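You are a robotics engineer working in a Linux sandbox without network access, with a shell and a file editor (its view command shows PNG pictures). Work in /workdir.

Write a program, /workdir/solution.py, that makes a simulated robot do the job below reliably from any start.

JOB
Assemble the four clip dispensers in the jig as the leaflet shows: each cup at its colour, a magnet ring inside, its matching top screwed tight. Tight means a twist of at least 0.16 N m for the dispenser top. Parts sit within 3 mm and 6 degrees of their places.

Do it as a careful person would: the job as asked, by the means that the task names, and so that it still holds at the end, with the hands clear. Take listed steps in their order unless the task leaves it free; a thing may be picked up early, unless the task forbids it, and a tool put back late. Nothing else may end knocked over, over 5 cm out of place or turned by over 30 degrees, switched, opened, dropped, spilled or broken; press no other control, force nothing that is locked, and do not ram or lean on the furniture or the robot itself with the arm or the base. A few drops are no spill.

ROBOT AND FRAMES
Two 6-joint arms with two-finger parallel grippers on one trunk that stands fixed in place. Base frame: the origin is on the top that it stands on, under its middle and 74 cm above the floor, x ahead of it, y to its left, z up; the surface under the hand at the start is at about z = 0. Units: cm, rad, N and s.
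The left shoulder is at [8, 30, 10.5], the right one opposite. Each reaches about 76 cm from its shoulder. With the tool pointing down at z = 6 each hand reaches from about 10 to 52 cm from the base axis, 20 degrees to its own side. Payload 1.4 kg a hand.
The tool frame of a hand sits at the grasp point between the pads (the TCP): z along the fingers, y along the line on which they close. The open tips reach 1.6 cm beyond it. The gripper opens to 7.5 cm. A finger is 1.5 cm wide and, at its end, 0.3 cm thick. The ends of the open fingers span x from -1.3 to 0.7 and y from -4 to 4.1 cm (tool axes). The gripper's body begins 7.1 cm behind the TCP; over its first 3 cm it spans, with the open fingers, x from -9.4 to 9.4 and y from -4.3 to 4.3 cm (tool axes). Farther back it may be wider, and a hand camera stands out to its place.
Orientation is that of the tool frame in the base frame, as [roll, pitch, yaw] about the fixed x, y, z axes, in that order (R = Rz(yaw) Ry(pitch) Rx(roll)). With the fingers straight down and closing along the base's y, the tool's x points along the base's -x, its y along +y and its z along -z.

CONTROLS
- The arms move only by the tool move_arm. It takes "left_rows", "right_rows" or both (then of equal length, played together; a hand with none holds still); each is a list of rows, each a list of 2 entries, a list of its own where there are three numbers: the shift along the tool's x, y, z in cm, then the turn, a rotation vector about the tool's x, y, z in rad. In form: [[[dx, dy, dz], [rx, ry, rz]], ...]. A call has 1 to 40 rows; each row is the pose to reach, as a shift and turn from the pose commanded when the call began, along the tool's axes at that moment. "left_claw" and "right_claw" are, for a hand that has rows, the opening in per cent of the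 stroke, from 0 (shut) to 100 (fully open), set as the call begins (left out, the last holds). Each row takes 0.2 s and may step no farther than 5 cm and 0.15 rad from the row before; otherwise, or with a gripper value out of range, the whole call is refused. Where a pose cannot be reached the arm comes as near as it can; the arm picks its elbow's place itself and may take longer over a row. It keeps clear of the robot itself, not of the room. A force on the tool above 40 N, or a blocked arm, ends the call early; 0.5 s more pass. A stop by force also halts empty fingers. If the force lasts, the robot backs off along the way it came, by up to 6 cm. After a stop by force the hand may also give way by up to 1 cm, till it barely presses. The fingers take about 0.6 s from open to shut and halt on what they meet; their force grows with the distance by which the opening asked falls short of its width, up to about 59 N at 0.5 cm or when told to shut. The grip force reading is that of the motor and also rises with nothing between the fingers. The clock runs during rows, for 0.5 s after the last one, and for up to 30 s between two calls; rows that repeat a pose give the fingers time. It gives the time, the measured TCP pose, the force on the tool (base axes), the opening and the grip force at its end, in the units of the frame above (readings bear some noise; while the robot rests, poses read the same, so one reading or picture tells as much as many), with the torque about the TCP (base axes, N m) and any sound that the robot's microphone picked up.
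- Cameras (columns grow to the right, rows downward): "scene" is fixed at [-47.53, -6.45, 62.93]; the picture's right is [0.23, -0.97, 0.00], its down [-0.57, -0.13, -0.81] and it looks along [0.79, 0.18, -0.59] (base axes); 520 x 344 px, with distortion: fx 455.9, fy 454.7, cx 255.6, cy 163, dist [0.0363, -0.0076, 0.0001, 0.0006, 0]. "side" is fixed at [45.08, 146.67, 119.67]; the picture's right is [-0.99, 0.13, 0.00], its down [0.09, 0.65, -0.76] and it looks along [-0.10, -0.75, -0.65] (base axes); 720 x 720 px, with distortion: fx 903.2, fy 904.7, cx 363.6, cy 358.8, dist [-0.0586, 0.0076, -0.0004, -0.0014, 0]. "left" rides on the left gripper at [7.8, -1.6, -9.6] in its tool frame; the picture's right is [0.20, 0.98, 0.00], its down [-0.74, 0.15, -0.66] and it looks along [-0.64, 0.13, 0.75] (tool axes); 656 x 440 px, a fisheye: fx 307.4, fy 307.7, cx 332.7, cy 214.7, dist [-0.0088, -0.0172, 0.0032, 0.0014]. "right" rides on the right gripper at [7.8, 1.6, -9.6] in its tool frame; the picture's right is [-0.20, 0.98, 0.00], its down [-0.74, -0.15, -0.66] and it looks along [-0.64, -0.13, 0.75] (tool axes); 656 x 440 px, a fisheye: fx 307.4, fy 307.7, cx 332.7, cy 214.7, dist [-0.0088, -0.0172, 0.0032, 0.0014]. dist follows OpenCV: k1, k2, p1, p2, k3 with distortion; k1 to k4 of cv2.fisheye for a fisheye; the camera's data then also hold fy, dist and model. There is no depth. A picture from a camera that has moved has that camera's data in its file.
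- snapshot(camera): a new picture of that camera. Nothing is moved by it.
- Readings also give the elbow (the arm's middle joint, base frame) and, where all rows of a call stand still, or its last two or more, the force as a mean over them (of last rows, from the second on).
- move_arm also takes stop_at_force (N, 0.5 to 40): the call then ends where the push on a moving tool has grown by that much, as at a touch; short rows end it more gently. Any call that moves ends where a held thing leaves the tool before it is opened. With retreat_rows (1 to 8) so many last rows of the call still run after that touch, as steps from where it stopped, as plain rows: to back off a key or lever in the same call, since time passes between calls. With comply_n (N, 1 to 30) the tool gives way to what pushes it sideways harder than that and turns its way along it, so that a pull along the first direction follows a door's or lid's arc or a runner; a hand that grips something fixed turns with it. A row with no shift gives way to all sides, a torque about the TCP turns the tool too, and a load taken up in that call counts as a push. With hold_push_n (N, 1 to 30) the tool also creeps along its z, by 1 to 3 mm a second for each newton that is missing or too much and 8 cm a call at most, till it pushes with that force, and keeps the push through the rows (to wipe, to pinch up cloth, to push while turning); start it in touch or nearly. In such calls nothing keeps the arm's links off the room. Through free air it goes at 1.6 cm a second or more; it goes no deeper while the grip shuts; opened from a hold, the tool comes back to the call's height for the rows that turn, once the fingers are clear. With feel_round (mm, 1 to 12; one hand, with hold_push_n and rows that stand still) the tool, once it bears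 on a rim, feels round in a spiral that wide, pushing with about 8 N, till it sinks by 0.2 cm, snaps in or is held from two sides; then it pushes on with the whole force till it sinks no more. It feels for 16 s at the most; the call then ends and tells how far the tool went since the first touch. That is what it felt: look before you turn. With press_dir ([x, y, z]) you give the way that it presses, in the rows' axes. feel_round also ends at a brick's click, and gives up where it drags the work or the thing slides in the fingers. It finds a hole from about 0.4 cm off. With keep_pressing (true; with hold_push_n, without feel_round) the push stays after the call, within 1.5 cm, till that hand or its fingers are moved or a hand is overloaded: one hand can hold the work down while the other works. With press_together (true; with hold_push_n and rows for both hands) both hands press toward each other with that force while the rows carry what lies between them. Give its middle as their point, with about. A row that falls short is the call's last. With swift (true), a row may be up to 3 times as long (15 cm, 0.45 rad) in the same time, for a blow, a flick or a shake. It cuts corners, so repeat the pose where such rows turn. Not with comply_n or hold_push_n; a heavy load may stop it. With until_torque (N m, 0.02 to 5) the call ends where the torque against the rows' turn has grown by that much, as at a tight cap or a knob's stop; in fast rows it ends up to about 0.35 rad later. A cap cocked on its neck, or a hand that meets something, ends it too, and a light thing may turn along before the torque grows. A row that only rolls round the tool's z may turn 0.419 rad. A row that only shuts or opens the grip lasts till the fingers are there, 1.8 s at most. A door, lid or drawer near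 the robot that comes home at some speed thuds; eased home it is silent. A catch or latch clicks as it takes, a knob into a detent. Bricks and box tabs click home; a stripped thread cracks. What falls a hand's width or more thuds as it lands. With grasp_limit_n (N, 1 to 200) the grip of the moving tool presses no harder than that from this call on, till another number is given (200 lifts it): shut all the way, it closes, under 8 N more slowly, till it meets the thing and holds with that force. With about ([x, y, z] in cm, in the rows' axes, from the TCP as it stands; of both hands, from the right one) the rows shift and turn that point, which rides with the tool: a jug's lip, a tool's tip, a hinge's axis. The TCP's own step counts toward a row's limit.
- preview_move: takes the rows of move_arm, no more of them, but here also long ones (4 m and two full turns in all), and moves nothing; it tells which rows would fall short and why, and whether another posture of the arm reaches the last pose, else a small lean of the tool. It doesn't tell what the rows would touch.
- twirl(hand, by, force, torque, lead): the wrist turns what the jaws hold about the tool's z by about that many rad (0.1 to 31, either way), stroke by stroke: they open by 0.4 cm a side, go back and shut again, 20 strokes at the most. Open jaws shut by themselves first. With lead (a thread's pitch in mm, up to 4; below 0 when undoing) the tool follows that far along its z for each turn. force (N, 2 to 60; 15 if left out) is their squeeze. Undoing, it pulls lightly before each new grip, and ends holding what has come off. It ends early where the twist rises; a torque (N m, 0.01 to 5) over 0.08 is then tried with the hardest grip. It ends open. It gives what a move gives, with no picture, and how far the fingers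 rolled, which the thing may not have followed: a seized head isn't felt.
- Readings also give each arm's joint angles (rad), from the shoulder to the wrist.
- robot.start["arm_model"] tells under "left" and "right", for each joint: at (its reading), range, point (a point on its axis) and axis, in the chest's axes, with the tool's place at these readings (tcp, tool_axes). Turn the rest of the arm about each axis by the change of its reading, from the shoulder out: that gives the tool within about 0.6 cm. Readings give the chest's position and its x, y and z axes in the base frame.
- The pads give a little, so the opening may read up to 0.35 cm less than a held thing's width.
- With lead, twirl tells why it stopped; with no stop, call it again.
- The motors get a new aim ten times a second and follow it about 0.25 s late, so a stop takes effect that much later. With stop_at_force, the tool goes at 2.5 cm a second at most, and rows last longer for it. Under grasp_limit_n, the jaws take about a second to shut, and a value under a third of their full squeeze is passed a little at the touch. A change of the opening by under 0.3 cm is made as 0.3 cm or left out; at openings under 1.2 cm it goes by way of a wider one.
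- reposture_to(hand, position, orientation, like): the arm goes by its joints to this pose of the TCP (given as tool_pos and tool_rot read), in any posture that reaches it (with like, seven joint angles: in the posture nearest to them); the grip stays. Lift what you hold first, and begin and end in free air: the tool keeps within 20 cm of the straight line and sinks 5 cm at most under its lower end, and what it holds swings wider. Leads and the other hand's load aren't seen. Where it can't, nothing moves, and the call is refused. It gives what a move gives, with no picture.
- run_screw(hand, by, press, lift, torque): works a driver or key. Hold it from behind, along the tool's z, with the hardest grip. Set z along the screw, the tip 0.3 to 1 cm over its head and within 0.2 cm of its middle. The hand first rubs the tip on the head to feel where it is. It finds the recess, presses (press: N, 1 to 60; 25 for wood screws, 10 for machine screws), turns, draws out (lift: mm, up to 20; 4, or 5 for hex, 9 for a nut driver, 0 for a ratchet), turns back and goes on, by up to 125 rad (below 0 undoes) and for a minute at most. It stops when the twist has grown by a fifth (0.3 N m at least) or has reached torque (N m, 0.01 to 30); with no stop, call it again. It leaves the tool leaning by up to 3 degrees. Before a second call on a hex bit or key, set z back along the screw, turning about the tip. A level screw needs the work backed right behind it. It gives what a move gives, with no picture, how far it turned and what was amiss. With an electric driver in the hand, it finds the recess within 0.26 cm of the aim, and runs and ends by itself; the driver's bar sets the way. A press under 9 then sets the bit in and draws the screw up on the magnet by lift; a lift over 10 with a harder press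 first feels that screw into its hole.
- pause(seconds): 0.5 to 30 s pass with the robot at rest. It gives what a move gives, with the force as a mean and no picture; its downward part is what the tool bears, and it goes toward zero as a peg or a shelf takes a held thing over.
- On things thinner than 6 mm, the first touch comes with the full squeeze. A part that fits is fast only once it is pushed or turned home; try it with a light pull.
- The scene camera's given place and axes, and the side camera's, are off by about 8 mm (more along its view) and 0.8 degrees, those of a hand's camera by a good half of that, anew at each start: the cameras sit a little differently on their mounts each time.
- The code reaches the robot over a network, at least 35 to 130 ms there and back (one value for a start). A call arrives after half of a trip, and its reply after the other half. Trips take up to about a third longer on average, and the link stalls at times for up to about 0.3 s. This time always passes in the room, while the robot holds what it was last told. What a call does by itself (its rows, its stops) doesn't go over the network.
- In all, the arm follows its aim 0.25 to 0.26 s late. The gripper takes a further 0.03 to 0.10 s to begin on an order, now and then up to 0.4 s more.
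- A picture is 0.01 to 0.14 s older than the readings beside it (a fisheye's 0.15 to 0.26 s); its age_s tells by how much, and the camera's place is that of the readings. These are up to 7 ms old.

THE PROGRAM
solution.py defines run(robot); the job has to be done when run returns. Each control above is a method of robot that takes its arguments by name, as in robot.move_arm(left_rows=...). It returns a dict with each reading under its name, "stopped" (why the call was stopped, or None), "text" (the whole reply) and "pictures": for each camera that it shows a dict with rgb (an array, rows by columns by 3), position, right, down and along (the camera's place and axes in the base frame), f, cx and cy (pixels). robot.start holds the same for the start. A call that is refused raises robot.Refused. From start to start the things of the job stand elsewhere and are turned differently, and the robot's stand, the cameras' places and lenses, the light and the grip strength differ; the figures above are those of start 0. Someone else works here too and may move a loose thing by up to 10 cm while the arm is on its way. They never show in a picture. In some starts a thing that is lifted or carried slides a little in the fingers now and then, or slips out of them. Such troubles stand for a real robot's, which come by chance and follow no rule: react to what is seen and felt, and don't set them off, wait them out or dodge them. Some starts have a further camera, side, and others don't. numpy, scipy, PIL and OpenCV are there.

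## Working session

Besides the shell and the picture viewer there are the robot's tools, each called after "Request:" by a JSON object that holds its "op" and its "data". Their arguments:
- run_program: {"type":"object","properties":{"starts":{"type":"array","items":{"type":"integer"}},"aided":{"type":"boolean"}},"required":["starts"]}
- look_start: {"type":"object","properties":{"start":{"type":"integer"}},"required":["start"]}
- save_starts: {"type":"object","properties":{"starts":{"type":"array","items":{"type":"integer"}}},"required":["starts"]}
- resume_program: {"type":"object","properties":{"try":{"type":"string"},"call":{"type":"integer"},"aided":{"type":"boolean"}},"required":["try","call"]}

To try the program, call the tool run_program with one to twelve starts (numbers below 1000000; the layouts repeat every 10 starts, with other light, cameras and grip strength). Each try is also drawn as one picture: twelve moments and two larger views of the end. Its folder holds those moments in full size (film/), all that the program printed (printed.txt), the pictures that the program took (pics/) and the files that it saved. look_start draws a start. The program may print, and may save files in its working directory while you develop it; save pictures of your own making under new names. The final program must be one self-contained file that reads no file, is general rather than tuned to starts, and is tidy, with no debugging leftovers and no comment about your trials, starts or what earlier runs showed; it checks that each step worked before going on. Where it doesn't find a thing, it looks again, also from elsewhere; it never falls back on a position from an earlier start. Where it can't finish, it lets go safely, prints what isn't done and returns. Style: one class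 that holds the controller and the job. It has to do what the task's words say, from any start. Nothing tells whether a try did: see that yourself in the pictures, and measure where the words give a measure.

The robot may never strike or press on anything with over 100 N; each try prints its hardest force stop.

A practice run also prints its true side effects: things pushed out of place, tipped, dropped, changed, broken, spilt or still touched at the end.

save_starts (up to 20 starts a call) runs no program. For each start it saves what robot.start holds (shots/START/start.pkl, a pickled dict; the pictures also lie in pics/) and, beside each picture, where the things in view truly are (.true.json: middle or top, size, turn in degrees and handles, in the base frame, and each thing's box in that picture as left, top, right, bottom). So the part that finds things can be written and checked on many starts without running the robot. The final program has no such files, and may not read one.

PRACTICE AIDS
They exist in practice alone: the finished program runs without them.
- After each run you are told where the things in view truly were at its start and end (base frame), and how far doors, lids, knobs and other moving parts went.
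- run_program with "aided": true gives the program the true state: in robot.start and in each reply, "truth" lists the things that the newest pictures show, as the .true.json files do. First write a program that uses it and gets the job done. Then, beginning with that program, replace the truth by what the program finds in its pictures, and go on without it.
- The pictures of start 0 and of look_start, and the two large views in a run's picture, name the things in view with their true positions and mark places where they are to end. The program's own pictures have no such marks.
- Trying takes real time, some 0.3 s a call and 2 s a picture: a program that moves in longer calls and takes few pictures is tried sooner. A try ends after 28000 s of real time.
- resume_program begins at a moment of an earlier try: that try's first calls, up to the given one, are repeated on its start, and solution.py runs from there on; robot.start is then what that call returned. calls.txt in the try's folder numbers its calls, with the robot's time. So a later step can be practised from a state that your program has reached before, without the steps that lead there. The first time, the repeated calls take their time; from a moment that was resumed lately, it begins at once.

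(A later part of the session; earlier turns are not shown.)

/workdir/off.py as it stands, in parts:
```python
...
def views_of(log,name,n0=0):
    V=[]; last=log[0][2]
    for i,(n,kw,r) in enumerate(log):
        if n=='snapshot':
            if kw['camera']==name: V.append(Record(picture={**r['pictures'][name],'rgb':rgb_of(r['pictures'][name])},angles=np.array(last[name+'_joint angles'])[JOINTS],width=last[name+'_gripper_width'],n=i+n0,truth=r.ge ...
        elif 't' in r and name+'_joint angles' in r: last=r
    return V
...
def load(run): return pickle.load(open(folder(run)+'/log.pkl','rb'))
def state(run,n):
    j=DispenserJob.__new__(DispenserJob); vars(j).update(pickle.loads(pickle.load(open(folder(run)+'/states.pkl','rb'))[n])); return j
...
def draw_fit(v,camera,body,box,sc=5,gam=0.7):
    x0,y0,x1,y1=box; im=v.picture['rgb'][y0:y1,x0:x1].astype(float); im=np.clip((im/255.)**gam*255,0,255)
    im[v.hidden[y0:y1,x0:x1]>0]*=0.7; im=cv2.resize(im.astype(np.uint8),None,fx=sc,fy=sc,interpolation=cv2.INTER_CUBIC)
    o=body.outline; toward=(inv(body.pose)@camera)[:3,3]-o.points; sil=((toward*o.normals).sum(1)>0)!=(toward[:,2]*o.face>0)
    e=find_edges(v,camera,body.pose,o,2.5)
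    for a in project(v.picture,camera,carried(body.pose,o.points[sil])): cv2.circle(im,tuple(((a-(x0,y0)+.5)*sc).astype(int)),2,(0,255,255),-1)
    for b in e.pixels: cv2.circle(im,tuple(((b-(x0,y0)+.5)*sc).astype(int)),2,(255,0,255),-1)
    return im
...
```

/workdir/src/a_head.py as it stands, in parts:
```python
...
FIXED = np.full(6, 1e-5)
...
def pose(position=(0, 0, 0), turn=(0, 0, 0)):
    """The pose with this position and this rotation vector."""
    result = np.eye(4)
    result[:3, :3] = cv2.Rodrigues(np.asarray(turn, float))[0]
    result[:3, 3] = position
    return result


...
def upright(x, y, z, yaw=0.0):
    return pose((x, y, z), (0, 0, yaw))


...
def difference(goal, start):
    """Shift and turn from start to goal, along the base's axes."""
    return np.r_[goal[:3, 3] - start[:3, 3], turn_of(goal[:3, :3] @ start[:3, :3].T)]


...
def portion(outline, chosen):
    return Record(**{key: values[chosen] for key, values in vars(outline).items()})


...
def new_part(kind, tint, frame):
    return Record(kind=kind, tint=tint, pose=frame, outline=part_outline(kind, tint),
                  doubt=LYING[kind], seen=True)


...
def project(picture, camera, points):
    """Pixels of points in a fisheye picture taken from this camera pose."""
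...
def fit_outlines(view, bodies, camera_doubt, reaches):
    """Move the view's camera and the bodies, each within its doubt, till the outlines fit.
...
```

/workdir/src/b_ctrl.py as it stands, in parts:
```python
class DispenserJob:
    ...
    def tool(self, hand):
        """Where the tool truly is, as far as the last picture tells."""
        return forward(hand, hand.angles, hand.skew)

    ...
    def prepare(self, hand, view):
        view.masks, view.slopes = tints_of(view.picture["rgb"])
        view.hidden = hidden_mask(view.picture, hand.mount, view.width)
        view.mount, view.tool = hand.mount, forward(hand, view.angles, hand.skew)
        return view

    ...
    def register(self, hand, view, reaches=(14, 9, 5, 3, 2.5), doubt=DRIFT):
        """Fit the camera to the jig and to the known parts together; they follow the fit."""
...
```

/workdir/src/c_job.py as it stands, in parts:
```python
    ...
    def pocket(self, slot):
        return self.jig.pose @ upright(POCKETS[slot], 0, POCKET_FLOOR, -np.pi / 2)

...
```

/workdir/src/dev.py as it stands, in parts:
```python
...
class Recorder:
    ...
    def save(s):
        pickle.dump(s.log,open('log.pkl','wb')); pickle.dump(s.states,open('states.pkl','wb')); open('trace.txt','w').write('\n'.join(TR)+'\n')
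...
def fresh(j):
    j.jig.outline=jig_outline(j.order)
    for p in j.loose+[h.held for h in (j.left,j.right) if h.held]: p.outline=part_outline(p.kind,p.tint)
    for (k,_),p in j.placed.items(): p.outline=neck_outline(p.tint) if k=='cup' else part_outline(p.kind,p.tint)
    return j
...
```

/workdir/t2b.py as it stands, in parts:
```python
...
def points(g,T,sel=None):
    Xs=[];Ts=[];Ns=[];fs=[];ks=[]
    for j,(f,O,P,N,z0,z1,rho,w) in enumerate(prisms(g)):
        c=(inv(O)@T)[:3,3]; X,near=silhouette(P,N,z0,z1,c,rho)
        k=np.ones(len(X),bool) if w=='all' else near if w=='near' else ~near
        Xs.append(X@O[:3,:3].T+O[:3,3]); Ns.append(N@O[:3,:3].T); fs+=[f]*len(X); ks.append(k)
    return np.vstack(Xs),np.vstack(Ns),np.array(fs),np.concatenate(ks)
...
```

```bash
cd /workdir && cat > t33.py <<'E'
from off import *
ims=[]
for run,st,n,slot in (('009',('007',32),54,0),('010',('010',54),54,0),('013',('013',98),98,1)):
    j=fresh(state(*st)); log=load(run); V=views_of(log,'left',log[0][1].get('n0',32)); v=V[-1] if run!='013' else [v for v in V if v.n==n][0]; h=j.left
    h.angles=v.angles; j.placed.pop(('ring',slot),None); j.prepare(h,v); j.register(h,v); j.register(h,v)
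    cup=j.placed['cup',slot]; print(run,v.n,v.jig_hits,cup.seen,cup.stat, cup.pose[:3,3]-j.pocket(slot)[:3,3])
    for variant in ('all','upper','hole'):
      for d in (np.array([.15,.15,.2,.15,.15,1e-4]),np.array([.1,.1,.01,1e-4,1e-4,1e-4])):
        ring=new_part('ring','black',upright(*cup.pose[:2,3],6.3)); ring.doubt=d; o=ring.outline; r=norm(o.points[:,:2],axis=1)
        if variant=='upper': ring.outline=portion(o,(o.face>0)|(r<1.2))
        if variant=='hole': ring.outline=portion(o,(r<1.2))
        p0=ring.pose.copy(); fit_outlines(v,[ring],FIXED,(6,4,2.5,2.5)); print('  ',variant,ring.hits,round(ring.match,2),difference(ring.pose,p0)*DEG)
        if variant=='all' and d[3]>.1:
            u,w=project(v.picture,v.tool@v.mount,ring.pose[:3,3]).astype(int); box=(u-45,w-40,u+45,w+45); a=draw_fit(v,v.tool@v.mount,ring,box,4)
            m=cv2.resize(v.masks['black'][box[1]:box[3],box[0]:box[2]]*255,None,fx=4,fy=4,interpolation=0); ims.append(np.vstack([a,np.dstack([m]*3)]))
save('v/a.png',np.hstack(ims))
E
python3 t33.py
```

```text
009 54 137 False 29/0.48 [ 0.01  0.01 -0.08]
   all 16 0.3 [ 0.09  0.08 -0.04  4.46 -1.04  0.  ]
   all 14 0.26 [ 0.08  0.01 -0.    0.   -0.   -0.  ]
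   upper 16 0.42 [ 0.09  0.08 -0.05  4.59 -1.08  0.01]
   upper 9 0.23 [ 0.08  0.05 -0.    0.   -0.   -0.  ]
   hole 15 0.83 [ 0.09  0.07 -0.07  4.45 -1.29  0.  ]
   hole 8 0.44 [ 0.08  0.05 -0.    0.   -0.   -0.  ]
010 63 55 False 33/0.55 [ 0.04  0.05 -0.01]
   all 0 0.0 [0. 0. 0. 0. 0. 0.]Traceback (most recent call last):
  File "/workdir/t33.py", line 14, in <module>
    u,w=project(v.picture,v.tool@v.mount,ring.pose[:3,3]).astype(int); box=(u-45,w-40,u+45,w+45); a=draw_fit(v,v.tool@v.mount,ring,box,4)
                                                                                                    ~~~~~~~~^^^^^^^^^^^^^^^^^^^^^^^^^^^^^
  File "/workdir/off.py", line 21, in draw_fit
    im[v.hidden[y0:y1,x0:x1]>0]*=0.7; im=cv2.resize(im.astype(np.uint8),None,fx=sc,fy=sc,interpolation=cv2.INTER_CUBIC)
                                         ~~~~~~~~~~^^^^^^^^^^^^^^^^^^^^^^^^^^^^^^^^^^^^^^^^^^^^^^^^^^^^^^^^^^^^^^^^^^^^
cv2.error: OpenCV(4.12.0) /io/opencv/modules/imgproc/src/resize.cpp:4208: error: (-215:Assertion failed) !ssize.empty() in function 'resize'
```

View /workdir/v/a.png

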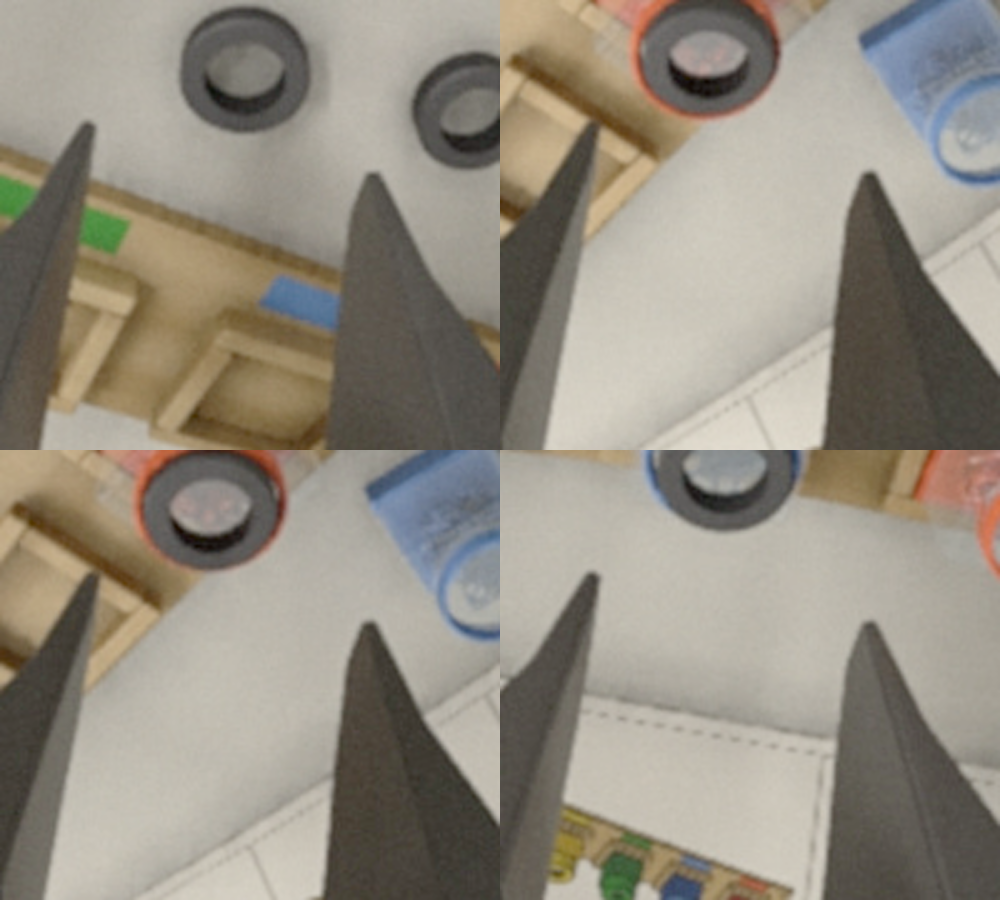

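```bash
cd /workdir && sed -i "s/v=V\[-1\] if run!='013' else \[v for v in V if v.n==n\]\[0\]/v=[v for v in V if v.n==n][0]/; s/V=views_of(log,'left',log\[0\]\[1\].get('n0',32))/V=views_of(log,'left',log[0][1].get('n0',32)); print([v.n for v in V])/" t33.py && python3 t33.py; head -3 runs/010_start1/trace.txt | cut -c1-100
```

```text
[35, 37, 39, 42, 45, 47, 49, 51, 54]
009 54 137 False 29/0.48 [ 0.01  0.01 -0.08]
   all 16 0.3 [ 0.09  0.08 -0.04  4.46 -1.04  0.  ]
   all 14 0.26 [ 0.08  0.01 -0.    0.   -0.   -0.  ]
   upper 16 0.42 [ 0.09  0.08 -0.05  4.59 -1.08  0.01]
   upper 9 0.23 [ 0.08  0.05 -0.    0.   -0.   -0.  ]
   hole 15 0.83 [ 0.09  0.07 -0.07  4.45 -1.29  0.  ]
   hole 8 0.44 [ 0.08  0.05 -0.    0.   -0.   -0.  ]
[45, 47, 49, 51, 54, 56, 58, 60, 63]
010 54 141 True 33/0.55 [ 0.03  0.05 -0.01]
   all 27 0.5 [-0.01 -0.03 -0.13 -0.   -0.31  0.  ]
   all 26 0.48 [-0.02  0.04 -0.    0.    0.   -0.  ]
   upper 25 0.66 [-0.01 -0.02 -0.13 -0.   -0.34  0.  ]
   upper 24 0.63 [-0.01  0.05 -0.    0.   -0.    0.  ]
   hole 18 1.0 [-0.01  0.02 -0.02 -1.04 -0.15 -0.  ]
   hole 18 1.0 [-0.01  0.04 -0.   -0.   -0.   -0.  ]
[35, 37, 39, 42, 44, 48, 50, 52, 54, 57, 59, 61, 63, 65, 67, 70, 72, 74, 76, 79, 81, 83, 85, 87, 89, 91, 93, 95, 98, 100, 102, 104, 106, 108, 110, 113, 116, 118, 120, 122, 124, 126]
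013 98 191 False 30/0.50 [-0.02  0.03 -0.04]
   all 36 0.67 [ 0.1   0.04 -0.02  0.16  0.8   0.  ]
   all 35 0.65 [ 0.09  0.04 -0.    0.    0.    0.  ]
   upper 32 0.84 [ 0.09  0.04 -0.01  0.25  0.71  0.  ]
   upper 31 0.82 [ 0.08  0.04 -0.    0.    0.    0.  ]
   hole 18 1.0 [ 0.07  0.04  0.04 -0.78 -0.67 -0.  ]
   hole 18 1.0 [ 0.09  0.03  0.   -0.   -0.    0.  ]
42 OVER -60.00 1.05
42 travel left [46.87 20.34 11.21] 40 short -0.19 zmax 11.40
45   load 40 0.91 [ 0.02 -0.01 -0.03 -0.17  0.23 -0.  ]
```

View /workdir/v/a.png

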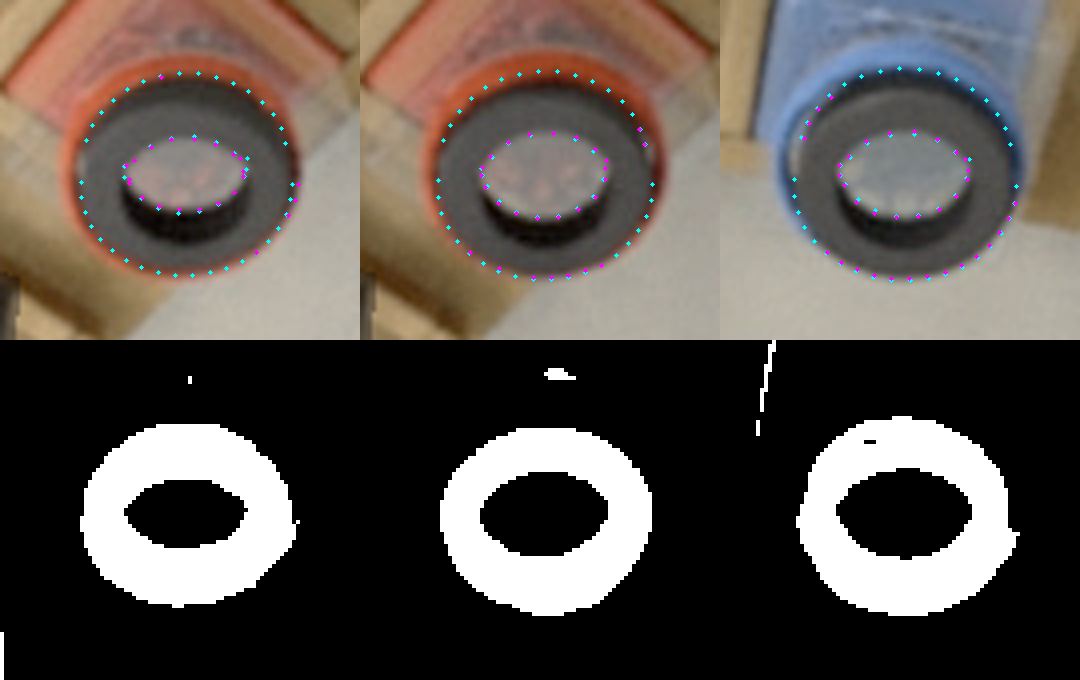

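```bash
cd /workdir && grep -h "STOP" -A1 runs/01[2456]*/trace.txt | cut -c1-330 | head -8; grep -h "step\|regrip\|closed" runs/016*/trace.txt | cut -c1-220; python3 - <<'E'
from off import *
for run in ('012','014','015','016'):
    for n,kw,r in load(run):
        if r.get('stopped'): print(run,n,r['stopped'])
E
```

```text
133 regrip True 58/0.94 [ 0.16 -0.11  0.03  0.12  0.06  0.37] true-est [-0.02  0.17  0.01] tilt 0
134 closed 4.47 [0.02, -0.01, 0.01]
136 step -102.62 lag [-0.31  0.19  1.21 -0.79  0.28 -0.73] F [2.4, -2.0, 4.5] T [-0.03, 0.22, 0.04] w 4.47 None
141 regrip True 57/0.92 [ 0.08 -0.62  0.01  1.06  0.17 -0.25] true-est [0.07 0.06 0.19] tilt 0
142 closed 4.50 [0.02, 0.01, 0.01]
143 step -9.00 lag [ 0.32  0.08  1.15 -0.51  0.85 -1.21] F [2.0, -1.5, 4.7] T [0.08, 0.08, 0.03] w 4.50 None
015 twirl the twist at the wrist rose to the torque asked for
015 twirl the twist at the wrist rose to the torque asked for
015 twirl the twist at the wrist rose to the torque asked for
```

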